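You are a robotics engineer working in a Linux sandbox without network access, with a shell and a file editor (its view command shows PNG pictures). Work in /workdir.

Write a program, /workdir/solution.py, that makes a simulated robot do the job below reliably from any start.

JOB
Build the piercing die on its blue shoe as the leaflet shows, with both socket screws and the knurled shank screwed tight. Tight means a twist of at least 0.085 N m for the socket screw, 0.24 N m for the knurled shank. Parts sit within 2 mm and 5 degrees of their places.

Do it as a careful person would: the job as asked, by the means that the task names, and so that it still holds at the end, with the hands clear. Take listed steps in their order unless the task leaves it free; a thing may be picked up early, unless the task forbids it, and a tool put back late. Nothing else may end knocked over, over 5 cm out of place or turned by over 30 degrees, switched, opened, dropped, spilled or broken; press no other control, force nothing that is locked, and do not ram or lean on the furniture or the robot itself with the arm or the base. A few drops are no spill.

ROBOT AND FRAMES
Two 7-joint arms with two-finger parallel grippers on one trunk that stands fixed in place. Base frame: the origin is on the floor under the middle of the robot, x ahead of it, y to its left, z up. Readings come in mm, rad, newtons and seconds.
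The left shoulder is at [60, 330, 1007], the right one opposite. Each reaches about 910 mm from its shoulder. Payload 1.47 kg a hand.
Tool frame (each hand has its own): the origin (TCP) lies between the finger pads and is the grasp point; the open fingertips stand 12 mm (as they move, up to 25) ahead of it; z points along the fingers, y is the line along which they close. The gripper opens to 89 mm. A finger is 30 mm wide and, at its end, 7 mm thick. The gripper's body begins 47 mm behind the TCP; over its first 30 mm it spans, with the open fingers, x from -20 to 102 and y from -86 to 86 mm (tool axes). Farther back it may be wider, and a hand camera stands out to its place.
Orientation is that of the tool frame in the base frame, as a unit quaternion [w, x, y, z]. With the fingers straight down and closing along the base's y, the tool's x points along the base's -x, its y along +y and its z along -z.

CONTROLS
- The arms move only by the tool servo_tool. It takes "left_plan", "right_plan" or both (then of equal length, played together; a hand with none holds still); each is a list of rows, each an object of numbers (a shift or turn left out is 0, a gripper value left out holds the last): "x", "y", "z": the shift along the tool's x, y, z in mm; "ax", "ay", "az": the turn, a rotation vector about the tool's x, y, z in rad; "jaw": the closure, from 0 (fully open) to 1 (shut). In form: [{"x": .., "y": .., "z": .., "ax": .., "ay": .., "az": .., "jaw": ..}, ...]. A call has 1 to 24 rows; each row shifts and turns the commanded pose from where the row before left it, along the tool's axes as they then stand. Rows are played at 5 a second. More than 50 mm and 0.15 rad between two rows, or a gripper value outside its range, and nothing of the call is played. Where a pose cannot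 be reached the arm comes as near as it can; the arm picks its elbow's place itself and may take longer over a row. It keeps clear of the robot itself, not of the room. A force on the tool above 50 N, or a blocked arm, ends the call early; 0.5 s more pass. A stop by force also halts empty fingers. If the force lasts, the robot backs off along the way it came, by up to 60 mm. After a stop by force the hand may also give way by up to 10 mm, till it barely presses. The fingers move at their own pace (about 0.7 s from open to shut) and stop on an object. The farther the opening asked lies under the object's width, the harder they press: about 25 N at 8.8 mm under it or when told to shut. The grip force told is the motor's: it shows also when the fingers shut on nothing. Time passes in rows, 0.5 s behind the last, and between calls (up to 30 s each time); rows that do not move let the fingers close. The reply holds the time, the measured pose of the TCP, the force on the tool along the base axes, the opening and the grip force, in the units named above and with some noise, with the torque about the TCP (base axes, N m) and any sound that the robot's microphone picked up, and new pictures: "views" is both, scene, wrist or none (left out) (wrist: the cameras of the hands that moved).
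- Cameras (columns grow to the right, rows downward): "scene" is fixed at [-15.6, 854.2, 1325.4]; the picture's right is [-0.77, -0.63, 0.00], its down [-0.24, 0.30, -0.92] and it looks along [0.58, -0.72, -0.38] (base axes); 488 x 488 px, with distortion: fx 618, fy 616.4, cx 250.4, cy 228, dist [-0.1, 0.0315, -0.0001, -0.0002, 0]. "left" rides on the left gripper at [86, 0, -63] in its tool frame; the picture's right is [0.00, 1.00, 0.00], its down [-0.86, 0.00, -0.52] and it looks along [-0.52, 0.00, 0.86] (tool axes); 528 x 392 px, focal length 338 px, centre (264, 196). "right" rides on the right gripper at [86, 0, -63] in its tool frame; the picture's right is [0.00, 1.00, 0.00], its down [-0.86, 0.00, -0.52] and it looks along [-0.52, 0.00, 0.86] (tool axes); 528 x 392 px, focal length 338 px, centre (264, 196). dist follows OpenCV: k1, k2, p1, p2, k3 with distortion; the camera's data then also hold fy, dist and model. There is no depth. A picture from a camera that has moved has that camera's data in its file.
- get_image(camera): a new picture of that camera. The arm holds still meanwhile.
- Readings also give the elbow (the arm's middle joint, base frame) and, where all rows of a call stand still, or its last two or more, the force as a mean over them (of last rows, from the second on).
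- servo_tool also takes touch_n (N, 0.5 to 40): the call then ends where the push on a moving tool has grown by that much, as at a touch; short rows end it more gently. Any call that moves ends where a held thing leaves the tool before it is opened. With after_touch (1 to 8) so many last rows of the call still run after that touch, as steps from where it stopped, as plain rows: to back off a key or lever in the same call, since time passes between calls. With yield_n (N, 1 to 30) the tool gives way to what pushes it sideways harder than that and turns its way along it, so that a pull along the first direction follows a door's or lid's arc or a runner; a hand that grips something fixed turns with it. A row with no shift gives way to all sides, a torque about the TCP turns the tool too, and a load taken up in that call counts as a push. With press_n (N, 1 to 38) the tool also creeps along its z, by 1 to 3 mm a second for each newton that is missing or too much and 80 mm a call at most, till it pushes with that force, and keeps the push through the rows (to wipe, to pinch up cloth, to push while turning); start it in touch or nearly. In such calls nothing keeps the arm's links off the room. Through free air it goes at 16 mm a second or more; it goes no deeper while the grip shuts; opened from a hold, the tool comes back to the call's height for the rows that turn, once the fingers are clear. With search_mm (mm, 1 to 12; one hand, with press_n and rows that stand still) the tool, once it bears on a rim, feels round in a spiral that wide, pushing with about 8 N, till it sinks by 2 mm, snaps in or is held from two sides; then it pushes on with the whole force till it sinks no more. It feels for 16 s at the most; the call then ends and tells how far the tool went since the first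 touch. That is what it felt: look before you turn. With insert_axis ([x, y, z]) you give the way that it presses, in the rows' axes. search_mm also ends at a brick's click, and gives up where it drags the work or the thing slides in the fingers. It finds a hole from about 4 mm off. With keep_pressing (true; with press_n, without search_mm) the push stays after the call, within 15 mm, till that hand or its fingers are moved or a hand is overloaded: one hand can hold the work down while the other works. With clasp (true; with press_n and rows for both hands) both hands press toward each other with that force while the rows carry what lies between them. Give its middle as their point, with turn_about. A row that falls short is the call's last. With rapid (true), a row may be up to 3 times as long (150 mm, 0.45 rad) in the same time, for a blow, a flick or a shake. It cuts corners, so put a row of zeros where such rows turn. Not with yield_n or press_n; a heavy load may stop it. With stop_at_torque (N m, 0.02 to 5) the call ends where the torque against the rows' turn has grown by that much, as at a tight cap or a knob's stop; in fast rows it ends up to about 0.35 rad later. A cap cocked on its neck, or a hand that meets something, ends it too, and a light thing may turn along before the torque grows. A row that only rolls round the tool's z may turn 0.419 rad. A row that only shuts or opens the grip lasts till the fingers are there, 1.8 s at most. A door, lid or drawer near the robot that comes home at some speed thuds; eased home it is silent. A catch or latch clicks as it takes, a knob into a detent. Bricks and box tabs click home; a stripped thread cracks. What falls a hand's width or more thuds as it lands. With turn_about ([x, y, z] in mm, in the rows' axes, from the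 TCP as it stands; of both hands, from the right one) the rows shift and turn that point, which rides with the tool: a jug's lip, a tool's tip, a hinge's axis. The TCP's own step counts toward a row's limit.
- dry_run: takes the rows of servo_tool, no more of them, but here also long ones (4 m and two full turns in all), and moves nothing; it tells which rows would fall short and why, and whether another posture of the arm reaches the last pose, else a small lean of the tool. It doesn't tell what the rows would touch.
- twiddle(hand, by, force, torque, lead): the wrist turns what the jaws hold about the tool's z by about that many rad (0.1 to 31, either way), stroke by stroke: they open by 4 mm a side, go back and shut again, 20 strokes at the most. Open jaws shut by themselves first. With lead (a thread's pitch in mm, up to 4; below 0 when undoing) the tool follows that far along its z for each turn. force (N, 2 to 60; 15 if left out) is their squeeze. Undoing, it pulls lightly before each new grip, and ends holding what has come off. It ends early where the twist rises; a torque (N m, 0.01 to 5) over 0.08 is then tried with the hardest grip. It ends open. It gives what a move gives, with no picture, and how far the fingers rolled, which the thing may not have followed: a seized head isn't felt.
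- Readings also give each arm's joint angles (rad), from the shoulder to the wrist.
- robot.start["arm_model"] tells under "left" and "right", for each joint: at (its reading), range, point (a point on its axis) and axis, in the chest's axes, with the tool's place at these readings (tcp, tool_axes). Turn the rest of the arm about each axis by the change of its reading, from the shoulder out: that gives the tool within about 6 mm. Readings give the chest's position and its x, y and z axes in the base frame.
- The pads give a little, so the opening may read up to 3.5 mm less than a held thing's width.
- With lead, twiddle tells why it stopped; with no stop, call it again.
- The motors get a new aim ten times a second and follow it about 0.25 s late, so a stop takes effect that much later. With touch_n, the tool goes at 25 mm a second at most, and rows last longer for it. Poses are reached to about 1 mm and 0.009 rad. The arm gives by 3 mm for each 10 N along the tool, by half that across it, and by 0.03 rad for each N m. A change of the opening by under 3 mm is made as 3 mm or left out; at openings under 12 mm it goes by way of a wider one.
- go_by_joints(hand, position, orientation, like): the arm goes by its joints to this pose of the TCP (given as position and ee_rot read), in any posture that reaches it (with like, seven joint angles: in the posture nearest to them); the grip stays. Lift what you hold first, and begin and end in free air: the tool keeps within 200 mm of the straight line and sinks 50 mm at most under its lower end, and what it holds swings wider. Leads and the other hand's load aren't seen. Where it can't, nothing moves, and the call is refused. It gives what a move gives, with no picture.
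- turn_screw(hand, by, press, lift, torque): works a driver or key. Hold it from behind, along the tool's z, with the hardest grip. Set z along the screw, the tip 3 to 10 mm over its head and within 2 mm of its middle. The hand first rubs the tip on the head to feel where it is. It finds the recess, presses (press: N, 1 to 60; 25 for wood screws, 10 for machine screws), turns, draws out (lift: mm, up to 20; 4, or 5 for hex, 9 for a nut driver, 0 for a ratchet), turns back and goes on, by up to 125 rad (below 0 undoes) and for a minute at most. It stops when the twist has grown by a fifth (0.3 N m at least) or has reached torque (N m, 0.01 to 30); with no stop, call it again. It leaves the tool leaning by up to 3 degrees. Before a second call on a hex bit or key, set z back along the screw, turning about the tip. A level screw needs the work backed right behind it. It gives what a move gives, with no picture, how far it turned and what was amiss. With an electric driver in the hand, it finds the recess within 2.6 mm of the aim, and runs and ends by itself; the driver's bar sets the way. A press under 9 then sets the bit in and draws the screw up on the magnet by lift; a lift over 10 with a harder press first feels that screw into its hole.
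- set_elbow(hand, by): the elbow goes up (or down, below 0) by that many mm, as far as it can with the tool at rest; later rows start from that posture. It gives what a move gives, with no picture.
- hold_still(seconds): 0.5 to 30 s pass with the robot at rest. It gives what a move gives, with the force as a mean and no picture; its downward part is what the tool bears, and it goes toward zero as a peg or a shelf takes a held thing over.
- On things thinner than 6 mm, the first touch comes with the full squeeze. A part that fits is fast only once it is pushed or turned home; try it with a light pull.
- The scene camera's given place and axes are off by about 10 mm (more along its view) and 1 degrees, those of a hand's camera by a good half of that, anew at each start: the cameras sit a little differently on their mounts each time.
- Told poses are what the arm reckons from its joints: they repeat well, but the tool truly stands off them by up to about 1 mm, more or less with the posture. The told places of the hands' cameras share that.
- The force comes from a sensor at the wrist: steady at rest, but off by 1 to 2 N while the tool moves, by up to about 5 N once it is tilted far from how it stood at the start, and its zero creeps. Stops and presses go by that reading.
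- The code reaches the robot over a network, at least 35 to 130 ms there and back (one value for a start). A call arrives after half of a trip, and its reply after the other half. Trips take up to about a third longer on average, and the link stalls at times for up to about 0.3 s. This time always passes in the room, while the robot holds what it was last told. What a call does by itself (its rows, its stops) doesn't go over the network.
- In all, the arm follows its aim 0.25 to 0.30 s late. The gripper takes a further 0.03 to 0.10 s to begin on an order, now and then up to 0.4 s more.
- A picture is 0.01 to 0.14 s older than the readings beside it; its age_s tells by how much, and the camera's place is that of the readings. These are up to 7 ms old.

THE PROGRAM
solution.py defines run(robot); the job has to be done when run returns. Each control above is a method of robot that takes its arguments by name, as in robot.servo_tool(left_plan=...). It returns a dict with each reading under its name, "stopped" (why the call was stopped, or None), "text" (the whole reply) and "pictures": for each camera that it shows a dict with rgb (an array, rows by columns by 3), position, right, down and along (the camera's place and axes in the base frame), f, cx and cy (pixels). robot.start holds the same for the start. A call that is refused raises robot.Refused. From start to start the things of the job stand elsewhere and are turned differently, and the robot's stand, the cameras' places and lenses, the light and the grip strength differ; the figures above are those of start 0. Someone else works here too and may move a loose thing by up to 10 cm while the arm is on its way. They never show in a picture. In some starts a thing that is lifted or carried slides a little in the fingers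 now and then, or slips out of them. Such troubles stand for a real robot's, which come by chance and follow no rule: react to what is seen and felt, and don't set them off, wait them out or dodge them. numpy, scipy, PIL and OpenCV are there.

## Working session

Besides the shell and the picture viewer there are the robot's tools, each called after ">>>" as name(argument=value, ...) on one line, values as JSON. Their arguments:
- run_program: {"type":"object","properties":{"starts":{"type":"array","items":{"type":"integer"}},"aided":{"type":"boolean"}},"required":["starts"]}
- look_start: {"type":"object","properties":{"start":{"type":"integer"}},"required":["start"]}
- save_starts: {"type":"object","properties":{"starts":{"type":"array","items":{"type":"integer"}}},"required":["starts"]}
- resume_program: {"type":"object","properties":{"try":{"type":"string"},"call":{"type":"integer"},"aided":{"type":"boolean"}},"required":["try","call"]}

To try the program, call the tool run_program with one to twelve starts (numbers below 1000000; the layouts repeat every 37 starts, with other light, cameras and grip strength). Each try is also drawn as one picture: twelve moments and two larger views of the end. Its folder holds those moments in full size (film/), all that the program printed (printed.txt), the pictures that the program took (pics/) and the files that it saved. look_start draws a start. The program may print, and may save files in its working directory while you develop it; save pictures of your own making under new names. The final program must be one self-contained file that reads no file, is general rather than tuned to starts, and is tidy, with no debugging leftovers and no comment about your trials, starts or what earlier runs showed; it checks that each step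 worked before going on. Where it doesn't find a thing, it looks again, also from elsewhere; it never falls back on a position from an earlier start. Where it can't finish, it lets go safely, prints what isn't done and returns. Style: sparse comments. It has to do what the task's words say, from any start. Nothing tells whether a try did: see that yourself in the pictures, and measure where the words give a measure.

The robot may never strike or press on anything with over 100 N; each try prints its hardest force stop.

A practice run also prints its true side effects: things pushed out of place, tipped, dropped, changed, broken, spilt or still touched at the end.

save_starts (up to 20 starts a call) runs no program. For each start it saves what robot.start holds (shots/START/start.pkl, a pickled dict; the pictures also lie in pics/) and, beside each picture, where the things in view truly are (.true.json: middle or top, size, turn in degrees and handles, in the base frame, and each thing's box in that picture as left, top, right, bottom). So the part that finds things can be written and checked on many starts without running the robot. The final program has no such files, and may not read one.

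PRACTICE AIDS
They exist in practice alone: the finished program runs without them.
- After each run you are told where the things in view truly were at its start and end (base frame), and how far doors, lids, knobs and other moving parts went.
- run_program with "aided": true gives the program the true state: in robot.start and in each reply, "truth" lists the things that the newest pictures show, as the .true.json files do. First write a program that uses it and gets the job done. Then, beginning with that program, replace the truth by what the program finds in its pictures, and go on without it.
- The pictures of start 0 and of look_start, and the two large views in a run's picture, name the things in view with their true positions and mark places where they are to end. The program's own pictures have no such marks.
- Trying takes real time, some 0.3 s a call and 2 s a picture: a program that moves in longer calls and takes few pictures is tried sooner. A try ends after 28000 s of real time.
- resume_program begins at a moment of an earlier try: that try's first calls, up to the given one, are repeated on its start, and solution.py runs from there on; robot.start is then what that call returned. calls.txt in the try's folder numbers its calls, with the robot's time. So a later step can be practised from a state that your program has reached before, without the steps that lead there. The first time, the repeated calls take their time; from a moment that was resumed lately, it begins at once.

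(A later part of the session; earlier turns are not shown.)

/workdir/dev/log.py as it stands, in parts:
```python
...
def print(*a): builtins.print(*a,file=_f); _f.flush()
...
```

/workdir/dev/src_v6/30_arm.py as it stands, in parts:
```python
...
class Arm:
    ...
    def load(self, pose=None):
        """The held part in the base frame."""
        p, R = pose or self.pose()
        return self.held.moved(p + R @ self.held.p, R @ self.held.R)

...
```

```bash
cd /workdir/dev; cat src/40_bench.py src/70_job.py
```

```text
# ---------------------------------------------------------------- the bench

# What stands in the two racks: kind, place on the rack, height of the underside over the bench.
RACKS = {
    "left": [("pillar", -40, 30, 6), ("pillar", 40, 30, 6), ("dowel", -45, -30, 6), ("dowel", 0, -30, 6),
             ("shank", 45, -30, 7.5)],
    "right": [("punch", -45, -30, 6), ("punch", 0, -30, 6), ("screw", 45, -30, 6), ("screw", 45, 30, 6),
              ("tube", -30, 30, 22), ("key", -30, 30, 6)],
}
REST_HEIGHT = 13.0
ON_BENCH = [("die block", 0, 1), ("stripper", 0, 1), ("punch plate", REST_HEIGHT, 1),
            ("backing plate", REST_HEIGHT, 1), ("spring", 0, 2), ("bush", 0, 2)]
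REVERSIBLE = ("dowel", "pillar", "spring", "bush")
FLAT = [3, 3, 0, 0, 0, 0.05]
UPRIGHT = [3, 3, 0, 0, 0, 0]
NEUTRAL = [0.0, 0.3, 0.0, 1.9, 0.0, 0.8, 0.0]


class Bench:
    """Knows where things are, and moves the arms among them."""

    def __init__(self, robot):
        self.robot = robot
        self.left, self.right = self.arms = Arm(robot, "left"), Arm(robot, "right")
        self.z = 740.0
        self.shoe = None
        self.racks = {}
        self.homes, self.astray = [], []
        self.loose, self.built = [], []
        self.aim = None
        self.vain = []
        self.mat = None
        self.headroom = 12.0
        self.steps_done = 0

    def things(self, *except_for):
        everything = [self.shoe, *self.built, *self.racks.values(), *self.loose]
        return [part for part in everything if part and not any(part is e for e in except_for)]

    def cloud(self, *except_for):
        return np.vstack([part.cloud() for part in self.things(*except_for)])

    def nearer_arm(self, p):
        return min(self.arms, key=lambda arm: (bool(arm.held), distance(p, arm.shoulder)))

    def way(self, arm, p, R, width=None):
        """Poses that lead up, across and down to the goal, just high enough to clear everything."""
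        relief = Relief(self.things(), self.z + (52 if self.racks else 120), 19)
        poses, needs = arm.sweep(np.array(p, float), R), []
        for pose in poses:
            hull = np.vstack([arm.hull(*pose, opening) for opening in {arm.width, width or arm.width}])
            needs.append(pose[0][2] + (relief.height(hull) - hull[:, 2]).max() + self.headroom)
        needs = maximum_filter1d(needs, 3)
        heights = np.minimum(np.maximum.accumulate(needs), np.maximum.accumulate(needs[::-1])[::-1])
        across = [(arm.within_reach([q[0], q[1], max(q[2], height)], turn, 2), turn)
                  for (q, turn), height in zip(poses, heights)]
        top = across[-1][0] - p
        down = [(p + unit(top) * left, R) for left in (72, 48, 24, 0) if left < np.linalg.norm(top) - 0.01]
        return ([across[0], {}] * bool(arm.p[2] < heights[0] - 1) + [width] * (width is not None) + across[1:]
                + [{}] * bool(down) + down)

    def aloft(self, arm, p, R, spare):
        """A point near p from which the arm can swing freely."""
        tallest = max([part.cloud()[:, 2].max() for part in self.things()] + [self.z + 120])
        hang = p[2] - arm.hull(p, R, arm.width)[:, 2].min()
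        return arm.within_reach([p[0], p[1], max(p[2], tallest + 60 + hang)], R, spare)

    def untwist(self, arm, p, R):
        """Swings the arm, high over the bench, to a posture from which it gets to the pose at ease."""
        ways = [self.way(arm, self.aloft(arm, arm.p, arm.R, spare), arm.R) for spare in (20, 70, 120, 170)]
        arm.follow(*next((way for way in ways if arm.can_follow(way)), ways[-1]), step=33)
        via, posture = self.aloft(arm, p, R, 20), arm.natural(p, R)
        if posture is not None:
            posture = arm.chain.track(posture, [(p, R), (via, R)])
        log("untwist", arm.side, arm.read("joint angles"), "->", posture)
        if not arm.swing(via, R, NEUTRAL if posture is None else posture):
            arm.swing([520, 300 * arm.sign, 1020], pointing(0, 20), NEUTRAL)

    def move(self, arm, p, R, width=None, look=False):
        """Takes the hand to a pose over whatever is in between."""
        p = np.array(p, float)
        for attempt in range(3):
            way = self.way(arm, p, R, width)
            if attempt or not arm.can_follow(way, arm.natural(p, R)):
                self.untwist(arm, p, R)
                way = self.way(arm, p, R, width)
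            if arm.follow(*way, step=33 if arm.held else 46, look=look):
                return
            if arm.reply["stopped"]:
                self.headroom = min(self.headroom + 15, 42)
        raise Trouble(f"the {arm.side} arm cannot get there")

    def travel(self, arm, p, R, width=None, look=False):
        self.park(self.right if arm is self.left else self.left)
        self.move(arm, p, R, width, look)

    def park(self, arm):
        if not arm.parked:
            self.move(arm, [540, 410 * arm.sign, 980], pointing(0, 15))
            arm.parked = True

    def glance(self, arm, x, y, height=280, heading=0, tilt=28):
        R = pointing(heading, tilt)
        self.travel(arm, arm.within_reach([x, y, self.z + height], R, 6), R, None if arm.held else OPEN, look=True)
        return arm.view()

    def overview(self, wide=False):
        """Pictures of the whole working area from both hands."""
        places = [(600, 250, 280, 28), (760, 180, 230, 36), (590, 50, 260, 28)]
        if wide:
            places = [(580, 400, 240, 28), (740, 400, 220, 36), (760, 200, 210, 36), (730, 30, 210, 36),
                      (560, 40, 220, 25), (560, 220, 220, 25)]
        return [self.glance(arm, x, y * arm.sign - 45, height, 0, tilt)
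                for arm in self.arms for x, y, height, tilt in places]

    def look_round(self, point):
        """Three pictures of a place from different sides."""
        arm = self.nearer_arm(point)
        heading, views = arm.radial(point), []
        least = np.clip((distance(point[:2], arm.shoulder[:2]) - 400) / 8, 12, 33)
        for aside, tilt in ((70, least), (0, least + 12), (-70, least)):
            spot = point + spin(heading) @ [15 - 2.7 * tilt + 15 * bool(aside), aside, 0]
            views.append(self.glance(arm, *spot[:2], 160, heading, tilt))
        return views

    def find(self, kind, views, z, count=1, known=()):
        """Up to `count` upright parts of that kind, other than the known ones."""
        found = []
        for guess in scan(kind, views, z, 3 * count + 6):
            if guess.score < 0.25 or any(k.contains(guess.middle, 2) or k.contains(guess.top, 2) for k in known):
                continue
            part = fit(guess, views, FLAT if guess.shape.slabs else UPRIGHT, others=known)
            if part.score > 0.45 and tint_suits(part, views, self.mat):
                found.append((guess.score + part.score, part))
        chosen = []
        for _, part in sorted(found, key=lambda pair: -pair[0]):
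            if len(chosen) < count and not any(c.contains(part.middle, 5) for c in chosen):
                chosen.append(part)
        return chosen

    def calibrate(self, arm, guess):
        views = []
        x, y = guess.p[:2]
        for dx, dy, height, heading, tilt in ((-30, 30, 175, -25, 30), (-30, 40, 165, -65, 30),
                                              (-50, 10, 160, 10, 18), (-25, 15, 165, -10, 40)):
            views.append(self.glance(arm, x + dx, y + dy * arm.sign, height, heading * arm.sign, tilt))
        start = max((scan("shoe", views[:1], self.z + dz, 1)[0] for dz in (-12, 0, 12)),
                    key=lambda part: part.score - (np.linalg.norm(part.p[:2] - guess.p[:2]) > 30))
        shoe = calibrate(start, views, arm.mount)
        log("calibrate", arm.side, shoe.p, round(shoe.score, 2), arm.mount)
        if shoe.score < 0.6:
            raise Trouble(f"the {arm.side} camera could not be calibrated on the shoe")
        return shoe

    def take_stock(self, views):
        """Adds what the views show and is not yet known. Returns whether everything is known."""
        for rack in self.find("rack", views, self.z, 2 - len(self.racks), self.things()):
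            side = "left" if rack.p[1] > self.shoe.p[1] else "right"
            self.racks[side] = rack
            self.loose += [Part(kind, rack.at(u, v, z), rack.R) for kind, u, v, z in RACKS[side]]
        complete = len(self.racks) == 2
        for kind, z, count in ON_BENCH:
            count -= sum(part.kind == kind for part in self.loose)
            found = self.find(kind, views, self.z + z, count, self.things()) if count else []
            self.loose += found
            complete &= len(found) == count
            if z and found:
                self.homes.append(Part("rest", found[0].p - UP * z, found[0].R @ spin(90)))
                self.loose.append(self.homes[-1].moved())
        return complete

    def survey(self):
        for arm in self.arms:
            arm.parked = arm.swing([540, 330 * arm.sign, 1020], pointing(0, 20), NEUTRAL)
        views = self.overview()
        self.mat = bench_colour(views)
        guesses = [part for view in (views[2], views[5]) for dz in (-15, 0, 15)
                   for part in scan("shoe", [view], self.z + dz, 2) if tint_suits(part, [view], self.mat)]
        if not guesses:
            raise Trouble("the shoe was not found")
        guess = max(guesses, key=lambda part: part.score)
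        a, b = self.calibrate(self.right, guess), self.calibrate(self.left, guess)
        self.shoe = Part("shoe", (a.p + b.p) / 2, spin(a.yaw + wrap(b.yaw - a.yaw, 180) / 2))
        self.z = self.shoe.p[2]
        if not self.take_stock(views):
            self.take_stock(self.overview(wide=True))

    def riders(self, base):
        """What moves with the shoe or a rack."""
        if base is self.shoe:
            return list({*self.built, self.aim} - {None})
        return [part for part in self.loose if part.lean < 10 and base.contains(part.p, 2)]

    def shift(self, base, seen):
        origin, turn = base.p, spin(wrap(seen.yaw - base.yaw, 180))
        for part in [*self.riders(base), base]:
            part.p, part.R = origin + level(seen.p - origin) + turn @ (part.p - origin), turn @ part.R

    def track(self, base, views):
        """Follows the shoe or a rack to where the views show it, if it has been moved."""
        others = self.things(base, *self.riders(base))
        stayed = fit(base, views, FLAT, others=others)
        found = [fit(guess, views, FLAT, others=others) for guess in scan(base.kind, views, self.z, 3)
                 if guess.score > 0.2 and distance(guess.p, base.p) < 130 and abs(wrap(guess.yaw - base.yaw, 180)) < 50]
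        seen = max([stayed, *found], key=lambda part: part.score + 0.08 * (part is stayed))
        log("track", base.kind, seen.p - base.p, round(wrap(seen.yaw - base.yaw, 180), 1), round(seen.score, 2), round(stayed.score, 2))
        if seen.score > 0.45 and tint_suits(seen, views, self.mat):
            self.shift(base, seen)

    def sockets(self, kind):
        """The empty holes into which a part of that kind can drop."""
        places = [Part(kind, rack.at(u, v, z), rack.R) for side, rack in self.racks.items()
                  for other, u, v, z in RACKS[side] if other == kind]
        places += [self.aim] if self.aim and self.aim.kind == kind else []
        return [place for place in places if all(distance(place.p, part.p) > 5 for part in self.loose)]

    def spot(self, kind, views, near, reach):
        """The part of that kind, in any pose, that best suits the views within reach of a point."""
        known, flat = self.things(), bool(SHAPES[kind].slabs)
        for proud, socket in product((0, 4.5, 7.5), self.sockets(kind)):
            guess = socket.moved(socket.p + UP * proud)
            part = fit(guess, views, [1, 1, 1, 0, 0, 0], (3, 2, 1.5), known)
            log("  socket", part.p - socket.p, round(part.score, 2))
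            if part.score > 0.55 and is_seated(part, views, self.mat) and distance(part.p, guess.p) < 3:
                return part.moved([*part.p[:2], socket.p[2]])
        if flat:
            heights = [0] if kind == "rest" else [0, 9, 22, 37] + [52, 72, 104] * (distance(near, self.shoe.p) < 220)
            guesses = [guess for z in heights for guess in scan(kind, views, self.z + z, 3 if z else 5)]
        else:
            low, high = np.maximum(near[:2] - reach, [470, -660]), np.minimum(near[:2] + reach, [915, 600])
            guesses = hunt(kind, views, known, Relief(known, self.z), low, high)
            for guess in guesses[:4] * (kind not in REVERSIBLE):
                guesses.append(guess.moved(guess.at(0, 0, sum(guess.shape.body[1:])), guess.R * [1, -1, -1]))
                guesses[-1].score = guess.score
        found = [pair for guess in guesses if distance(guess.middle[:2], near[:2]) <= 1.5 * reach
                 for pair in self.refine(guess, views)]
        if found and max(part.score for _, part in found) < (0.62 if flat else 0.5):
            # It may lean on something.
            turns = [(0.35, 0, 0), (0.65, 0, 0), (0, 0.25, 0)] if flat else [(0, 0.25, 0), (0, 0.5, 0)]
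            for (rank, part), turn, sign in product(sorted(found, key=lambda pair: -pair[0])[:4], turns, (-1, 1)):
                R = part.settled(self.z).R @ rot(np.multiply(sign, turn))
                guess = part.moved(part.middle - R[:, 2] * part.shape.height / 2, R)
                guess.p[2] += max(0, self.z - guess.cloud()[:, 2].min())
                guess.score = rank - part.score
                found += self.refine(guess, views)
        found = [(rank, part) for rank, part in found if part.score > 0.37 and tint_suits(part, views, self.mat)]
        for rank, part in sorted(found, key=lambda pair: -pair[0])[:4]: log("  guess", kind, part.middle, part.axis, round(rank, 2), round(part.score, 2))
        for view in views: log("spot", kind, view, *[part for _, part in sorted(found, key=lambda pair: -pair[0])[:1]], *known)
        return max(found, key=lambda pair: pair[0], default=(0, None))[1]

    def refine(self, guess, views):
        """Poses near a guess, each with its rank: how well it suits the views, and whether a part can rest so."""
        known, flat, part = self.things(), bool(guess.shape.slabs), guess
        for reaches in ((6, 4, 3), (2.5, 1.5, 1.5))[part.shape.radius < 15:]:
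            part = fit(part, views, [3, 3, 3, 0.1, 0.1, 0.1 * flat], reaches, known, part.R)
        cloud = part.cloud()
        if any(other.contains(part.middle, -2) or other.contains(cloud, -1.5).mean() > 0.15
               or distance(other.middle, part.middle) < 4 for other in known):
            return []
        if part.kind in REVERSIBLE and part.axis[2] < 0:
            part.p, part.R = part.top, part.R * [1, -1, -1]
        settled = part.settled(self.z)
        borne = cloud[:, 2].min() > self.z - 4 and any(other.contains(cloud, 5).any() for other in known)
        poses = [(guess.score + part.score - (0.06 if borne else 0.14), part)]
        if distance(settled.middle, part.middle) < 15:
            settled = fit(settled, views, FLAT if flat or part.lying else UPRIGHT, others=known)
            poses.append((guess.score + settled.score, settled))
        return poses

    def search(self, kind, near):
        """Finds a part that is not where it was: first near that place, then all over the bench."""
        views = self.look_round(near)
        for base in (self.shoe, *self.racks.values()):
            if distance(base.p[:2], near[:2]) < 130:
                self.track(base, views)
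        part = self.spot(kind, views, near, 130)
        if part is None:
            part = self.spot(kind, self.overview(wide=True), self.shoe.p, 700)
        if part and distance(part.middle[:2], near[:2]) > 60:
            part = self.spot(kind, self.look_round(part.middle), part.middle, 50)
        if part is None:
            raise Trouble(f"the {kind} was not found")
        log("found", kind, part.middle, part.axis, round(part.yaw, 1), truth(kind))
        self.loose.insert(0, part)
        return part

    def forget(self, part):
        self.loose = [other for other in self.loose if other is not part]

    def find_anew(self, part, near=None):
        self.forget(part)
        return self.search(part.kind, part.middle if near is None else near)

    def locate(self, kind):
        """A loose part of that kind."""
        for arm in self.arms:
            if arm.dropped:
                part, arm.dropped = arm.dropped, None
                self.search(part.kind, part.middle)
        return next((part for part in self.loose if part.kind == kind), None) or self.search(kind, self.shoe.top)


# ---------------------------------------------------------------- the job

# The leaflet's steps: kind, and each seat as a place on the shoe and a height over its underside.
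STEPS = [
    ("dowel", [(-46, -12, 6), (46, 12, 6)]),
    ("die block", [(0, 0, 22)]),
    ("bush", [(-19, 0, 22), (19, 0, 22)]),
    ("stripper", [(0, 0, 37)]),
    ("screw", [(-46, 12, 17), (46, -12, 17)]),
    ("pillar", [(-85, 0, 6), (85, 0, 6)]),
    ("spring", [(-85, 0, 22), (85, 0, 22)]),
    ("punch plate", [(0, 0, 72)]),
    ("punch", [(-19, 0, 44), (19, 0, 44)]),
    ("backing plate", [(0, 0, 82)]),
    ("shank", [(0, 0, 75)]),
]
# How proud a threaded part stands at first and how many turns it takes; the fingers' depth and tilts;
# the torque to aim for and the least that will do, in N m.
Thread = namedtuple("Thread", "proud turns depth tilts torque least")
THREADS = {"screw": Thread(4.5, 4.1, 4.9, (10, 14), 0.125, 0.095),
           "shank": Thread(7.5, 4.1, 22, (3, 7, 12), 0.32, 0.26)}


class Job(Towing):
    def fetch(self, place):
        """Gets a part for the place into a hand; one that lies awkwardly is first moved elsewhere.

        Returns that arm, or None if the part has fallen into its place.
        """
        kind, misses = place.part.kind, 0
        for _ in range(10):
            part = self.locate(kind)
            if distance(part.p, place.part.p) < 3 and part.lean < 3:
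                self.forget(part)
                return None
            if kind in LONG_PLATES:
                part = self.bring_within_reach(kind)
            plan = misses < 3 and (self.plan(part, [place]) or self.plan(part, list(self.free_places(part))))
            if not plan:
                self.find_anew(part, self.slide(part))
                misses = 0
                continue
            arm, grasp, turned, goal = plan
            if not self.take(arm, part, grasp, turned, sure=misses > 0):
                misses = misses + 1 if distance(self.find_anew(part).middle, part.middle) < 4 else 0
            elif goal is place:
                return arm
            else:
                self.set_down(arm, goal)
        raise Trouble(f"the {kind} could not be taken")

    def install(self, seat):
        self.aim = seat
        proud = THREADS[seat.kind].proud if seat.kind in THREADS else 0.0
        place = self.seat(seat)
        for arm in self.arms:
            self.unload(arm)
        arm = self.fetch(place)
        may_stick = not proud and seat.kind != "spring"
        if arm:
            left = self.insert(arm, place, proud)
            if left > 2.5 and may_stick:
                self.drive_home(arm, seat, left)
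            self.check_seated(arm, seat.moved(seat.p + UP * proud))
        elif may_stick:
            self.drive_home(self.reach_over(seat), seat, 10)
        self.built.append(seat)
        self.vain = []

    def persist(self, action, *arguments, attempts=5):
        for left in reversed(range(attempts)):
            try:
                return action(*arguments)
            except Trouble as trouble:
                log("TROUBLE", trouble)
                if not left:
                    raise

    def build(self):
        if not dev_load(self):
            self.persist(self.survey, attempts=2)
            if dev(self): return
            # The backing plate's way out is barred once the die stands tall.
            self.persist(self.bring_within_reach, "backing plate", attempts=2)
            self.tidy_rests()
        for kind, seats in STEPS:
            if sum(p.kind == kind for p in self.built) == len(seats): continue
            for local in seats[sum(p.kind == kind for p in self.built):]:
                dev_save(self)
                self.persist(self.install, Part(kind, self.shoe.at(*local), self.shoe.R))
            # Drawing one screw down eases the other, so each is gone over again.
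            for part in self.built[-len(seats):] * len(seats) if kind in THREADS else ():
                self.persist(self.tighten, part, THREADS[kind], attempts=3)
            if kind in LONG_PLATES:
                self.tidy_rests()
            self.steps_done += 1

    def withdraw(self):
        for action, arm in product((self.unload, self.park), self.arms):
            try:
                action(arm)
            except (Trouble, self.robot.Refused) as trouble:
                print(f"The {arm.side} hand is not clear: {trouble}.")


def run(robot):
    job = Job(robot)
    try:
        job.build()
    except (Trouble, robot.Refused) as trouble:
        print(f"Stopped: {trouble}. Not done:", ", ".join(kind for kind, _ in STEPS[job.steps_done:]) + ".")
    job.withdraw()
    if job.astray:
        print("Not done: a plate's rest may be out of its place.")
```

```bash
cd /workdir/dev; cat src/60_tow.py; cat hooks.py plain.py exp2.py exp1.py build.sh core.py show.py t15.py
```

```text
# ---------------------------------------------------------------- the long plates

LONG_PLATES = ("punch plate", "backing plate")
HOLE, PLATE_END, BAR = 85.0, 105.0, 63.0


def hook_pose(point, heading):
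    """The pose at which the shut fingertips' corner hangs in the pillar hole that opens at the point."""
    R = pointing(heading, 45)
    return point - UP * 6.4 - R @ [-15, 0, fingertip(0)], R


def underside(bar, u):
    """The height of a plate's underside at u along it, while the rest's outer bar is at `bar` along it."""
    return REST_HEIGHT * (PLATE_END - u) / (PLATE_END - bar) if bar > -PLATE_END else 0.0


class Towing(Hands):
    """The long plates lie beyond the reach of a grasp, so they are first drawn to the free bench beside the racks
    with a fingertip in a pillar hole. `end` is 1 for the outer hole and -1 for the inner one, which pushes."""

    def nearest_rest(self, p):
        return min((part for part in self.loose if part.kind == "rest"), key=lambda rest: distance(rest.p, p),
                   default=None)

    def rest_under(self, plate):
        rest = self.nearest_rest(plate.p)
        raised = plate.middle[2] - plate.shape.height / 2 > self.z + 2.5
        return rest if rest and raised and (abs((rest.p - plate.p) @ plate.R)[:2] < [175, 45]).all() else None

    def bar(self, plate):
        """Where along the plate the outer bar of its rest is."""
        rest = self.rest_under(plate)
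        return BAR + (rest.p - plate.p)[:2] @ unit(plate.R[:2, 0]) if rest else -2 * PLATE_END

    def trails(self, plate, end):
        """Yields paths of the hole, each with the plate's directions along it for two ways of trailing."""
        side = np.sign(plate.R[1, 0])
        s = np.arange(0, 430 if end > 0 else 150, 10.0)
        shapes = (product((-45, -28, -14, 0, 10, 20, 32), (50, 110, 170, 230), (0, 30, 60)) if end > 0
                  else product((-8, 0, 8), [999], [0]))
        for veer, run, bend in shapes:
            angles = np.radians(plate.yaw + side * ((bend + veer) * np.clip((s - run) / 90, 0, 1) - veer))
            steps = 10 * np.stack([np.cos(angles), np.sin(angles), 0 * s], 1)
            path = plate.at(HOLE * end, 0, 0) * [1, 1, 0] + np.cumsum(steps, 0) - steps[0]
            along = [np.tile(unit(plate.R[:, 0] * [1, 1, 0]), (2, 1))]
            for step in steps[1:]:
                along.append(unit(along[-1] * [[130], [190]] + end * step))
            yield path, np.array(along)

    def best_drag(self, arm, plate, source, end):
        """The margin, the poses of the hook and the plate's last pose for the best way to drag it."""
        rest = self.rest_under(plate)
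        relief, points = Relief(self.things(source, rest), self.z), self.cloud(source)
        outline = rectangle(210, 46, 0, 3, 8)[:, :3]
        first_bar, back, options = self.bar(plate), max(925, plate.cloud()[:, 0].max() + 12), []
        for path, along in self.trails(plate, end):
            middles = path[:, None] - end * HOLE * along
            rim = (middles[:, :, None] + along[:, :, None] * outline[:, :1]
                   + np.cross(UP, along)[:, :, None] * outline[:, 1:2])
            room = np.min([relief.room(rim), back - rim[..., 0], 610 - abs(rim[..., 1] - self.shoe.p[1])], (0, 2, 3))
            # Where the plate starts in a tight spot, it only must not get into a tighter one.
            tight = np.logical_and.accumulate((room < 6) & (room > room[0] - 3))
            room = np.minimum.accumulate(np.maximum(room, np.maximum(10 - 5 * np.arange(len(path)), 4 * tight)))
            bars = first_bar - np.cumsum([0, *(np.diff(middles[:, 0], axis=0) * along[1:, 0]).sum(1)])
            for n in range(3, len(path), 3 if end > 0 else 2):
                if room[n] > 1 and not tight[n] and (bars[n] < -135 if end > 0 else bars[n] > -88 and abs(bars[n]) > 12):
                    last = plate.moved(middles[n].mean(0) + UP * self.z, spin(bearing(along[n].sum(0))))
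                    if end < 0:
                        last.p[2] += underside(min(bars[n], 0), 0)
                        last.R = last.R @ rot([0, (bars[n] < 0) * REST_HEIGHT / (PLATE_END - bars[n]), 0])
                    margin = min(room[n], 10)
                    if end > 0:
                        margin = min(margin, self.ease(last, points, [arm]))
                    bonus = min(room[n], 25) / 8 - n / 12 - 1.5 * np.linalg.norm(unit(path[1] - path[0]) - along[0, 0])
                    options.append((margin, bonus, path[:n + 1], bars[:n + 1], last))
        best = (-np.inf, -np.inf, None, None)
        for margin, bonus, path, bars, last in sorted(options, key=lambda option: -option[0] - option[1])[:24]:
            if margin + bonus <= best[0] + best[1] or best[0] > 9:
                break
            # The hook tips the plate off the bar before it would tip by itself.
            tipped = np.clip(((38 if end > 0 else -10) - bars) / 25, 0, 1)
            heights = [REST_HEIGHT + share * (underside(min(bar, 13), HOLE * end) - REST_HEIGHT)
                       for bar, share in zip(bars, tipped)]
            holes = path + UP * (self.z + plate.shape.height + np.array(heights))[:, None]
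            holes[0] = plate.at(HOLE * end, 0, plate.shape.height)
            ways = [[hook_pose(hole, arm.radial(holes[0]) + aside) for hole in holes] for aside in range(-60, 61, 12)]
            hand, poses = max(((min(self.merit(arm, *pose, 0, points) for pose in way[::3] + way[-1:]), way)
                               for way in ways), key=lambda option: option[0])
            margin = min(margin, hand)
            if end < 0 and margin > 0 and margin + bonus > best[0] + best[1]:
                margin = min(margin, self.best_drag(arm, last, source, 1)[0])
            if margin + bonus > best[0] + best[1]:
                best = (margin, bonus, poses, last)
        return best[0], best[2], best[3]

    def pull(self, arm, poses, on_rest, zero):
        """Draws the hooked plate along. A hard push at first tips it over the bar, so that the rest stays behind."""
        poses = [(np.array([*p[:2], arm.p[2]]), R) for p, R in poses]
        for force, step, part in ((20 if on_rest else 5, 4, poses[1:8]), (5, 10.5, poses[8:])):
            for first in range(0, len(part), 16):
                stretch = [(np.array([*p[:2], arm.p[2]]), R) for p, R in part[first:first + 16]]
                done = arm.press(force + zero, *[{}] * (3 * (step == 4)), *stretch, step=step)
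                log("pulled", done, arm.pose()[0] - stretch[-1][0], arm.read("ft_force"))
                if not done:
                    return

    def tow(self, plate):
        """Drags a plate once toward where it can be grasped. Returns where to look for it, or None if it can't."""
        arm, rest = self.nearer_arm(plate.p), self.rest_under(plate)
        outward = plate if plate.R[1, 0] * arm.sign > 0 else plate.moved(R=plate.R @ spin(180))
        end, (margin, poses, last) = 1, self.best_drag(arm, outward, plate, 1)
        if margin < 7:
            other = (outward, -1) if rest else (outward.moved(R=outward.R @ spin(180)), 1)
            drag = self.best_drag(arm, other[0], plate, other[1])
            if drag[0] > margin + 1:
                (outward, end), (margin, poses, last) = other, drag
        if margin < 0:
            return None
        log("tow", plate.kind, end, round(margin, 1), len(poses), round(heading_of(poses[0][1])), last.p, round(last.yaw))
        p, R = poses[0]
        self.travel(arm, p + UP * 55, R, OPEN, look=True)
        view, seen = arm.view(), outward
        for reaches in ((9, 6, 4), (3, 2, 1.5, 1.5)):
            seen = fit(seen, [view], FLAT, reaches, self.things(plate))
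        shift = seen.at(HOLE * end, 0, 0) - outward.at(HOLE * end, 0, 0)
        log("hole", shift, round(seen.score, 2), view, seen)
        if seen.score < 0.5:
            return plate.middle
        arm.go(0, {}, {}, (p + shift + UP * 13, R), step=20, settle=2)
        zero = arm.read("ft_force")[2]
        arm.follow((p + shift - UP * 5, R), step=3, touch_n=4, free=False)
        log("hooked", arm.pose()[0] - p - shift, arm.read("ft_force"), zero)
        near = plate.middle
        if arm.pose()[0][2] < p[2] + 3.5:
            shift = arm.pose()[0] - p
            poses = [(q + shift, R) for q, _ in poses]
            if end > 0:
                self.pull(arm, poses, bool(rest), zero)
            else:
                arm.follow(*poses[1:], touch_n=20, free=False)
            near = last.middle + level(arm.p - poses[-1][0])
        arm.rise(35, step=8)
        return near

    def bring_within_reach(self, kind):
        plate, stuck = self.locate(kind), False
        for _ in range(7):
            if self.ease(plate, self.cloud(plate)) > 1.5:
                return plate
            before, rest = plate, self.rest_under(plate)
            self.astray += [home for home in self.homes if rest and self.nearest_rest(home.p) is rest]
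            near = None if stuck and not rest else self.tow(plate)
            plate = self.find_anew(plate, self.slide(plate) if near is None else near)
            stuck = not stuck and distance(plate.p, before.p) < 5
            if rest and plate.p[2] > self.z + 2.5:
                # The rest still bears the plate, so it cannot be far from the plate's middle.
                leeway = 60 if plate.lean < 2 else 165
                along = (rest.p - plate.p) @ plate.R[:, 0]
                rest.p = rest.p + level(plate.R[:, 0]) * (np.clip(along, -leeway, leeway) - along)
        raise Trouble(f"the {kind} cannot be brought within reach")

    def put_back(self, home):
        """Looks whether a rest came along with its plate, and if so carries it back."""
        for _ in range(3):
            rest = self.nearest_rest(home.p)
            try:
                rest = self.find_anew(rest)
            except Trouble:
                self.loose.append(rest)
                raise
            log("rest", rest.p - home.p, round(wrap(rest.yaw - home.yaw, 180)))
            if distance(rest.p, home.p) < 40 and abs(wrap(rest.yaw - home.yaw, 180)) < 22:
                return
            places = [Place(home.moved(home.p + [dx, dy, 0], home.R @ spin(turn)), (0, 180), self.z, 0, 4)
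                      for dx, dy, turn in product((0, -20), (0, -15, 15), (0, -10, 10))]
            plan = self.plan(rest, places[:1]) or self.plan(rest, places)
            if not plan:
                rest.p += level(self.slide(rest, [level(place.part.p - rest.p) for place in places]) - rest.middle)
            elif self.take(plan[0], rest, *plan[1:3], sure=True):
                self.set_down(plan[0], plan[3])
                self.loose.append(plan[0].dropped)
                plan[0].dropped = None
        raise Trouble("a plate's rest is out of place")

    def tidy_rests(self):
        for home in dict.fromkeys(self.astray):
            rest = self.nearest_rest(home.p)
            if all(self.rest_under(part) is not rest for part in self.loose if part.kind in LONG_PLATES):
                try:
                    self.put_back(home)
                    self.astray = [other for other in self.astray if other is not home]
                except Trouble as trouble:
                    log("TROUBLE", trouble)


# ---- development hooks
import pickle as _pickle, time as _time, traceback as _tb
np.set_printoptions(precision=2, suppress=True, linewidth=200)
_L = open("log.txt", "w")
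_REC = []
_STATE = {"t": 0, "n": 0, "truth": {}}
def log(*a):
    txt = [x for x in a if not isinstance(x, (View, Part))]
    views = [x for x in a if isinstance(x, View)]
    tag = ""
    if views:
        v = views[0]
        _REC.append(dict(tag=" ".join(str(x) for x in txt[:2])[:24], rgb=v.rgb, focal=v.focal, centre=v.centre, tool_R=v.tool_R, tcp=v.tcp, width=v.width, mount=v.mount.copy(), truth=_STATE["truth"], mat=_STATE.get("mat"),
                         parts=[(x.kind, x.p.copy(), x.R.copy()) for x in a if isinstance(x, Part)]))
        tag = "#%d" % (len(_REC) - 1)
    print("%4d %5.0f" % (_STATE["n"], _STATE["t"]), *[round(float(x), 2) if isinstance(x, float) else x for x in txt], tag, file=_L, flush=True)
_TAB = np.array([[829.0, -161.0], [879.0, -156.0], [836.0, -220.0], [858.0, -197.0], [884.0, -129.0], [817.0, -126.0], [822.0, -173.0], [861.0, -209.0], [817.0, -202.0], [844.0, -174.0], [813.0, -225.0], [820.0, -224.0], [816.0, -213.0], [800.0, -166.0], [846.0, -163.0], [870.0, -193.0], [828.0, -206.0], [853.0, -161.0], [855.0, -199.0], [840.0, -170.0], [862.0, -207.0], [821.0, -174.0], [850.0, -210.0], [865.0, -179.0], [859.0, -181.0], [872.0, -133.0], [829.0, -147.0], [853.0, -169.0], [833.0, -189.0], [867.0, -183.0], [851.0, -204.0], [824.0, -220.0], [859.0, -191.0], [837.0, -154.0], [850.0, -179.0], [849.0, -211.0], [831.0, -174.0]])
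_NAMES = {"dowel": "dowel", "die block": "die block", "bush": "bush", "stripper": "stripper", "screw": "screw", "pillar": "pillar", "spring": "spring", "punch plate": "punch plate", "punch": "piercing", "backing plate": "backing", "shank": "shank", "rest": "rest"}
def truth(kind):
    t = _STATE["truth"]
    t = t.get("things", []) if isinstance(t, dict) else t
    return "T" + str([[round(c) for c in x["centre"]] + [round(x.get("yaw", 0)), round(x.get("tilt", 0))] for x in t if _NAMES[kind] in x["name"]]).replace(" ", "")
def dev_mode(name): return _STATE.get("layout") in MODES.get(name, ())
def dev(job):
    b = [p for p in job.loose if p.kind == "backing plate"]
    _STATE["layout"] = int(np.linalg.norm(_TAB - b[0].p[:2], axis=1).argmin()) if b else -1
    _STATE["mat"] = job.mat
    log("layout", _STATE["layout"], __import__("os").getcwd())
    if dev_mode("drop"):
        job.persist(job.bring_within_reach, "backing plate", attempts=2); job.tidy_rests()
        drop_test(job); return True
    if "experiment" in globals() and not dev_mode("full"):
        experiment(job); return True
    return False
def dev_torque(arm, arc, half, width, torque, kind):
    if not dev_mode("torque"): return
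    for k in (1.3, 1.7, 2.2, 3.0):
        arm.go(width + 7, {}, *arc(wrap(heading_of(arm.R) - arm.radial(arm.p)), half, 20)[1:], rapid=True)
        arm.follow(0, *arc(half, half - 60, 4)[1:], free=False, settle=0, stop_at_torque=torque * k)
        log("TORQUE", round(torque * k, 2), arm.stopped_by("torque grew"), round(half - wrap(heading_of(arm.R) - arm.radial(arm.p))), arm.read("torque"), truth(kind))
        if not arm.stopped_by("torque grew"): break
def _state(o): return {k: v for k, v in o.__dict__.items() if k not in ("robot", "arms", "left", "right", "take", "seat", "hover", "feel_in")}
def _plain(x):
    if isinstance(x, Part): return ("Part", x.kind, x.p, x.R)
    if isinstance(x, Chain): return ("Chain", x.__dict__)
    if isinstance(x, list): return [_plain(v) for v in x]
    if isinstance(x, dict): return {k: _plain(v) for k, v in x.items() if k != "pictures"}
    return x
def _rich(x):
    if isinstance(x, tuple) and x and isinstance(x[0], str) and x[0] == "Part": return Part(*x[1:])
    if isinstance(x, tuple) and x and isinstance(x[0], str) and x[0] == "Chain":
        c = Chain.__new__(Chain); c.__dict__.update(x[1]); return c
    if isinstance(x, list): return [_rich(v) for v in x]
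    if isinstance(x, dict): return {k: _rich(v) for k, v in x.items()}
    return x
_SAVES = {}
def dev_save(job):
    _SAVES[_STATE["n"]] = _pickle.dumps(_plain([_state(job), _state(job.left), _state(job.right), _STATE.get("layout")]))
    _pickle.dump(_SAVES, open("saves.pkl", "wb"))
    log("SAVE", _STATE["n"], len(job.built), "joints", job.left.read("joint angles"), job.right.read("joint angles"))
def _time_of(run, call):
    import re
    for l in open("/workdir/runs/%s/calls.txt" % run):
        m = re.match(r"\s*(\d+)\D+?([\d.]+)", l)
        if m and int(m[1]) == call: return float(m[2])
def dev_load(job):
    if not RESUME: return False
    run, call, save, fn = min(RESUME, key=lambda r: abs(_time_of(r[0], r[1]) - job.robot.start["t"]))
    j, l, r, _STATE["layout"] = _rich(_pickle.loads(_pickle.load(open("/workdir/runs/%s/saves.pkl" % run, "rb"))[save]))
    job.__dict__.update(j); job.left.__dict__.update(l); job.right.__dict__.update(r); _STATE["n"] = call; _STATE["mat"] = job.mat
    log("resume", run, call, job.robot.start["t"])
    if call != save:
        for arm in job.arms:
            arm.reply = job.robot.start; arm.resync()
    if fn:
        fn(job); raise SystemExit
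    return True
def drop_test(job):
    """releases parts in motion during the carry"""
    rnd = np.random.default_rng(_STATE["layout"] + SEED)
    take, hover = job.take, job.hover
    counts = dict(DROPS)
    def hovering(arm, place):
        if counts.get(arm.held.kind, 0) > 0 and not _STATE.get("justdropped"):
            counts[arm.held.kind] -= 1; _STATE["justdropped"] = True
            _STATE["inject"] = (arm.side, int(rnd.integers(2, 9)), float(max(0, 1 - (arm.width + 5) / OPEN)))
        try: return hover(arm, place)
        finally: _STATE["inject"] = None
    job.hover = hovering
    for kind, seats in STEPS:
        if kind in SKIP: continue
        for local in seats:
            _STATE["justdropped"] = False
            dev_save(job)
            try:
                job.persist(job.install, Part(kind, job.shoe.at(*local), job.shoe.R), attempts=4)
            except Trouble as t:
                log("SKIP", kind, t)
                for arm in job.arms: arm.dropped = None
        if kind in LONG_PLATES: job.tidy_rests()
class _Spy:
    def __init__(s, r):
        s._r = r; s.start = r.start; s.Refused = r.Refused
        if RESUME: s.start = {**_pickle.load(open("/workdir/shots/0/start.pkl", "rb")), **r.start}
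    def __getattr__(s, k):
        f = getattr(s._r, k)
        def g(**kw):
            inj = _STATE.get("inject")
            if inj and k == "servo_tool" and inj[0] + "_plan" in kw:
                rows = kw[inj[0] + "_plan"]; n = min(inj[1], len(rows) - 1)
                rows = [dict(x) for x in rows[:n + 2]]; rows[n]["jaw"] = inj[2]
                r = f(**{inj[0] + "_plan": rows}); _STATE["inject"] = None
                log("DROP row", n, r[inj[0] + "_position"], r["stopped"])
                r["stopped"] = "left the tool"
            else:
                r = f(**kw)
            _STATE["n"] += 1
            if "t" in r: _STATE["t"] = r["t"]
            if r.get("truth") is not None: _STATE["truth"] = r["truth"]
            ex = [l for l in r.get("text", "").split("\n") if l and not l.startswith(("stops so far", "t:", "left_", "right_", "chest", "truth")) and "joints allow" not in l and "picture" not in l[:30]]
            if ex and k != "get_image" and "changed by as much" not in ex[0] and "torque grew" not in ex[0]: log("  *", k, " | ".join(ex)[:420])
            return r
        return g
_run = run
def run(robot):
    t0 = _time.time()
    try:
        _run(_Spy(robot))
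    except SystemExit:
        pass
    except Exception:
        log(_tb.format_exc()); print(_tb.format_exc()[-600:])
    log("end real", _time.time() - t0, "cpu", _time.process_time())
    _pickle.dump(_REC, open("rec.pkl", "wb"))

MODES = {}
SEED = 1
RESUME = None

MODES = {}
SEED = 1
RESUME = None
def experiment(job):
    rnd = np.random.default_rng(_STATE["layout"] + SEED)
    hover, feel = job.hover, job.feel_in
    def hovering(arm, place):
        ok = hover(arm, place)
        if _STATE.get("err"):
            e = spin(rnd.uniform(0, 360)) @ [_STATE.pop("err"), 0, 0]
            arm.held.p -= arm.R.T @ e; log("ERR", e)
        return ok
    def feeling(arm, p, R):
        ok = feel(arm, p, R)
        if ok and _STATE.get("shove"):
            e = spin(rnd.uniform(0, 360)) @ [_STATE.pop("shove"), 0, 0]
            arm.go((arm.p - UP * 12, arm.R), (arm.p - UP * 14 + e, arm.R), step=4, free=False); log("SHOVE", e, arm.read("ft_force"))
        return ok
    job.hover, job.feel_in = hovering, feeling
    for kind, seats in STEPS:
        if kind in ("bush", "backing plate", "shank"): continue
        for i, local in enumerate(seats):
            if kind == "screw": _STATE["err"] = (1.3, 2.0)[i]
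            if kind == "punch" and i == 0: _STATE["err"] = 1.2
            if kind == "punch": _STATE["shove"] = (1.0, 1.6)[i]
            dev_save(job)
            try: job.persist(job.install, Part(kind, job.shoe.at(*local), job.shoe.R), attempts=2)
            except Trouble as t: log("SKIP", kind, t)

MODES = {}
SEED = 1
def stuck(job):
    arm = job.right; seat = Part("punch", job.shoe.at(-19, 0, 44), job.shoe.R)
    job.forget(job.locate("punch")); job.aim = seat
    job.drive_home(arm, seat, 6.3); job.check_seated(arm, seat)
RESUME = [("019_start50", 328, 316, stuck)]
#!/bin/bash
cd /workdir/dev; cat src/*.py $@ hooks.py > ../solution.py; python3 -m py_compile ../solution.py; rm -rf ../__pycache__
import glob,pickle,sys,os
_d=os.path.dirname(os.path.abspath(__file__))
for _f in sorted(glob.glob(_d+'/src/*.py')): exec(compile(open(_f).read(),_f,'exec'))
from mont import mont
np.set_printoptions(precision=2,suppress=True,linewidth=170)
def draw(view,parts,scale=3,box=None,gamma=0.7,others=()):
    im=cv2.resize((255*(view.rgb/255)**gamma).astype('u1'),None,fx=scale,fy=scale,interpolation=cv2.INTER_CUBIC)
    for part in parts:
        e=visible_edges(part,view,[o for o in others if o is not part])
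        for q in view.project(e[:,:3]@part.R.T+part.p):
            cv2.circle(im,tuple(np.round(((q+0.5)*scale-0.5)*4).astype(int)),4,(255,0,0),-1,cv2.LINE_AA,2)
    if box is not None:
        c=np.clip(view.project(box[0]),[box[1],box[2]],[528-box[1],392-box[2]]).astype(int)
        im=im[(c[1]-box[2])*scale:(c[1]+box[2])*scale,(c[0]-box[1])*scale:(c[0]+box[1])*scale]
    return im
def log(*a): pass
def recs(run):
    out=[]
    for r in pickle.load(open(f'/workdir/runs/{run}/rec.pkl','rb')):
        v=View.__new__(View); v.__dict__.update({k:r[k] for k in('rgb','focal','centre','tool_R','tcp','width','mount')})
        v.image=cv2.GaussianBlur(16*np.sqrt(v.rgb.astype(np.float32)+6),(0,0),0.6)
        out.append((r['tag'],v,[Part(*p) for p in r['parts']]))
    return out
def truth(*a): return ''
def dev_mode(*a): return False
def dev(*a): return False
def dev_torque(*a): pass
def dev_save(*a): pass
def dev_load(*a): return False
from core import *
R=recs(sys.argv[1]); idx=eval(sys.argv[2]) if sys.argv[2]!='all' else range(len(R))
cols=int(sys.argv[3]); hw=int(sys.argv[4]); hh=int(sys.argv[5]); sc=int(sys.argv[6])
mont([draw(R[i][1],R[i][2],sc,((R[i][2][0].middle if R[i][2] else R[i][1].tcp),hw,hh),others=R[i][2]) for i in idx],cols,'/workdir/pics/a.png',1,[f'{i} {R[i][0]}' for i in idx])
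import sys,time; sys.path.insert(0,'/workdir/dev')
from mock import *
rnd=np.random.default_rng(int(sys.argv[1])); import collections
C=collections.Counter()
for it in range(int(sys.argv[2])):
    J=job(int(rnd.integers(37))); kind=['pillar','pillar','stripper','die block','shank','shank','spring','punch plate'][it%8]
    for a in J.arms: a.parked=True
    old=[p for p in J.loose if p.kind==kind][0]; J.forget(old)
    stage={'pillar':6,'dowel':0,'stripper':3,'die block':1,'shank':10,'screw':4,'spring':6,'punch plate':7}[kind]
    for k,seats in STEPS[:stage]:
        for l in seats:
            if k==kind and l is seats[-1]: continue
            J.built.append(Part(k,J.shoe.at(*l),J.shoe.R)); c=[p for p in J.loose if p.kind==k]
            if c: J.forget(c[0])
    rel=Relief(J.things(),J.z)
    while 1:
        part=Part(kind,[rnd.uniform(540,860),rnd.uniform(-350,300),740],spin(rnd.uniform(0,360)))
        if not part.shape.slabs: part=part.moved(R=aligned(spin(rnd.uniform(0,360))[:,0],-UP)).settled(740)
        if 0<rel.room(part.cloud()).min()<5: break
    J.loose.insert(0,part); t=time.time()
    seat=Part(kind,J.shoe.at(*dict(STEPS)[kind][-1]),J.shoe.R)
    res='direct' if J.plan(part,[J.seat(seat)]) else 'via' if J.plan(part,list(J.free_places(part))) else None
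    p0=part.middle.round(); steps=''
    for k in range(4):
        if res: break
        if kind=='punch plate':
            arm=J.nearer_arm(part.p); d=max((J.best_drag(arm,o,part,1) for o in (part,part.moved(R=part.R@spin(180)))),key=lambda d:d[0])
            if d[0]>=0:
                part.p,part.R=d[2].p,d[2].R; steps+=' tow'; res='direct' if J.plan(part,[J.seat(seat)]) else None; continue
        try: shift,arm,p,R,op=J.slider(part,J.escapes(part))
        except Trouble: break
        part.p=part.p+shift; steps+=' %s%s'%(shift[:2].round(),'V'*bool(op)); res='direct' if J.plan(part,[J.seat(seat)]) else 'via' if J.plan(part,list(J.free_places(part))) else None
    res=(res or 'STUCK')+steps
    C[res.split()[0]]+=1
    if res.count('[')>1 or 'STUCK' in res: print(kind,p0,round(bearing(part.axis) if part.lean>30 else part.yaw),res,'%.0fs'%(time.time()-t),flush=True)
print(C)
```

```bash
cd /workdir/runs; ls | tail -20; ls 023_start53; cat 023_start53/printed.txt | head -50; grep -n "stroke" 023_start53/log.txt | head -90
```

```text
017_start10
017_start11
017_start8
017_start9
018_start0
018_start1
019_start49
019_start50
019_start51
019_start52
020_start49
021_start2
021_start3
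021_start4
021_start5
022_start50
023_start53
023_start54
023_start55
023_start56
calls.txt
film
film.png
log.txt
pics
printed.txt
rec.pkl
saves.pkl
solution.py
101: 133   331 strokes left 60.0 14 
103: 138   347 stroke 9.6 [ 3.7 -3.3 -0.2] 120 0.0 0.12 False T[] 
104: 140   353 stroke 9.6 [ 2.  -1.5  0.1] 120 0.3 0.12 False T[] 
105: 142   359 stroke 9.6 [ 3.4 -2.3  0.1] 120 0.7 0.12 False T[] 
106: 144   366 stroke 9.6 [ 3.4 -2.1  0.5] 120 1.0 0.12 False T[] 
107: 146   372 stroke 9.6 [ 2.6 -1.6  1.6] 120 1.3 0.12 False T[] 
108: 148   378 stroke 9.6 [ 2.9 -0.8  2. ] 120 1.7 0.12 False T[] 
109: 150   384 stroke 9.6 [2.4 0.3 3. ] 120 2.0 0.12 False T[] 
110: 152   391 stroke 9.3 [ 3.  -0.3  3.9] 120 2.3 0.12 False T[] 
111: 154   398 stroke 8.7 [1.2 1.6 4.5] 120 2.7 0.12 False T[] 
112: 156   405 stroke 8.4 [3.7 0.1 3.4] 120 3.0 0.12 False T[] 
113: 158   413 stroke 8.4 [1.7 1.7 4.9] 120 3.3 0.12 False T[] 
114: 160   420 stroke 8.7 [ 1.7 -0.1  2.2] 96 3.7 0.12 True T[] 
115: 162   426 stroke 8.7 [-1.1  0.   0.9] 40 3.9 0.12 True T[] 
116: 164   431 stroke 8.4 [-1.2 -0.1  0.9] 39 3.9 0.12 True T[] 
117: 166   433 strokes right 90.0 10 
119: 171   451 stroke 9.6 [ 0.  -2.5  1. ] 180 0.0 0.12 False T[] 
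120: 173   460 stroke 9.6 [-0.6 -3.4  1.1] 180 0.5 0.12 False T[] 
121: 175   468 stroke 9.6 [-1.8 -2.5  1.3] 180 1.0 0.12 False T[] 
122: 177   476 stroke 9.6 [-3.5 -2.3  0.9] 180 1.5 0.12 False T[] 
123: 179   485 stroke 9.6 [-3.9 -2.5  2. ] 180 2.0 0.12 False T[] 
124: 181   492 stroke 9.6 [-5.1 -2.5  2.5] 180 2.5 0.12 False T[] 
125: 183   500 stroke 8.7 [-4.9 -1.6  3.1] 180 3.0 0.12 False T[] 
126: 185   508 stroke 8.7 [0.1 1.1 0.6] 175 3.5 0.12 True T[] 
127: 187   513 stroke 8.7 [0.  0.5 0.9] 0 4.0 0.12 True T[] 
128: 189   516 stroke 8.7 [-0.6 -0.5  1.5] 0 4.0 0.12 True T[] 
129: 191   518 strokes left 60.0 14 
131: 196   534 stroke 8.7 [-1.2  0.2  1.1] 34 3.9 0.12 True T[] 
132: 198   539 stroke 8.4 [0.1 0.  1. ] 37 3.9 0.12 True T[] 
133: 200   542 strokes right 90.0 10 
135: 205   555 stroke 8.7 [-0.5 -0.7  1.2] 0 4.0 0.12 True T[] 
136: 207   558 stroke 8.7 [-1.4 -0.8  2.2] 1 4.0 0.12 True T[] 
284: 379   967 strokes right 75.0 7 
286: 384   984 stroke 24.3 [-0.8  0.1  0.2] 150 0.0 0.32 False T[] 
287: 386   992 stroke 24.9 [-1.1 -0.3 -0.3] 150 0.4 0.32 False T[] 
288: 388   998 stroke 24.9 [-1.4 -0.2 -0.2] 150 0.8 0.32 False T[] 
289: 390  1006 stroke 24.3 [-2.2 -0.1 -1.9] 150 1.2 0.32 False T[] 
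290: 392  1013 stroke 24.9 [-1.3 -1.   0.2] 150 1.7 0.32 False T[] 
291: 394  1019 stroke 24.9 [-1.6 -1.1  0.5] 150 2.1 0.32 False T[] 
292: 396  1026 stroke 24.3 [-1.5 -0.5 -0.3] 150 2.5 0.32 False T[] 
293: 398  1032 stroke 24.9 [-1.2 -0.4  0.3] 150 2.9 0.32 False T[] 
294: 400  1039 stroke 24.9 [-2.3 -0.2  0.3] 150 3.3 0.32 False T[] 
295: 402  1045 stroke 24.9 [0.5 0.7 0. ] 98 3.7 0.32 True T[] 
296: 404  1049 stroke 24.3 [-0.9  0.  -0.5] 6 4.0 0.32 True T[] 
297: 406  1052 stroke 24.3 [-1.8  0.2  0.4] 6 4.0 0.32 True T[] 
```

```bash
cd /workdir; ls shots/0 shots/0/pics; python3 -c "
import json
d=json.load(open('shots/0/pics/'+[f for f in __import__('os').listdir('shots/0/pics') if f.endswith('scene.true.json')][0]))
t=d if isinstance(d,list) else d.get('things',d)
for x in t:
    if 'screw' in x['name'] or 'shank' in x['name'] or 'key' in x['name']: print(x)
"; grep -l "TORQUE" runs/*/log.txt; grep -h "TORQUE" runs/*/log.txt | head -40
```

```text
shots/0:
pics
start.pkl

shots/0/pics:
000_left.json
000_left.png
000_left.true.json
000_right.json
000_right.png
000_right.true.json
000_scene.json
000_scene.png
000_scene.true.json
{'name': 'socket screw', 'centre': [688.0, -323.0, 765.0], 'size': [10.0, 10.0, 38.0], 'yaw': -91.0, 'tilt': 0, 'foot_top_z': [746.0, 784.0], 'box': [321, 214, 326, 224]}
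{'name': 'socket screw', 'centre': [748.0, -323.0, 765.0], 'size': [10.0, 10.0, 38.0], 'yaw': -91.0, 'tilt': 0, 'foot_top_z': [746.0, 784.0], 'box': [301, 208, 305, 217]}
runs/012_start1/log.txt
 169   418 TORQUE 0.17 False 60 [-0.27 -0.06 -0.02] T[[722,-4,776,-82,0],[698,-96,780,-115,0]] 
 198   514 TORQUE 0.17 True 28 [ 0.01 -0.1   0.06] T[[722,-4,776,-69,0],[698,-96,776,-122,0]] 
 200   521 TORQUE 0.22 False 60 [ 0.02 -0.07  0.01] T[[722,-4,776,-69,0],[698,-96,776,-123,0]] 
 356   896 TORQUE 0.44 False 60 [-0.03 -0.02  0.1 ] T[] 
```

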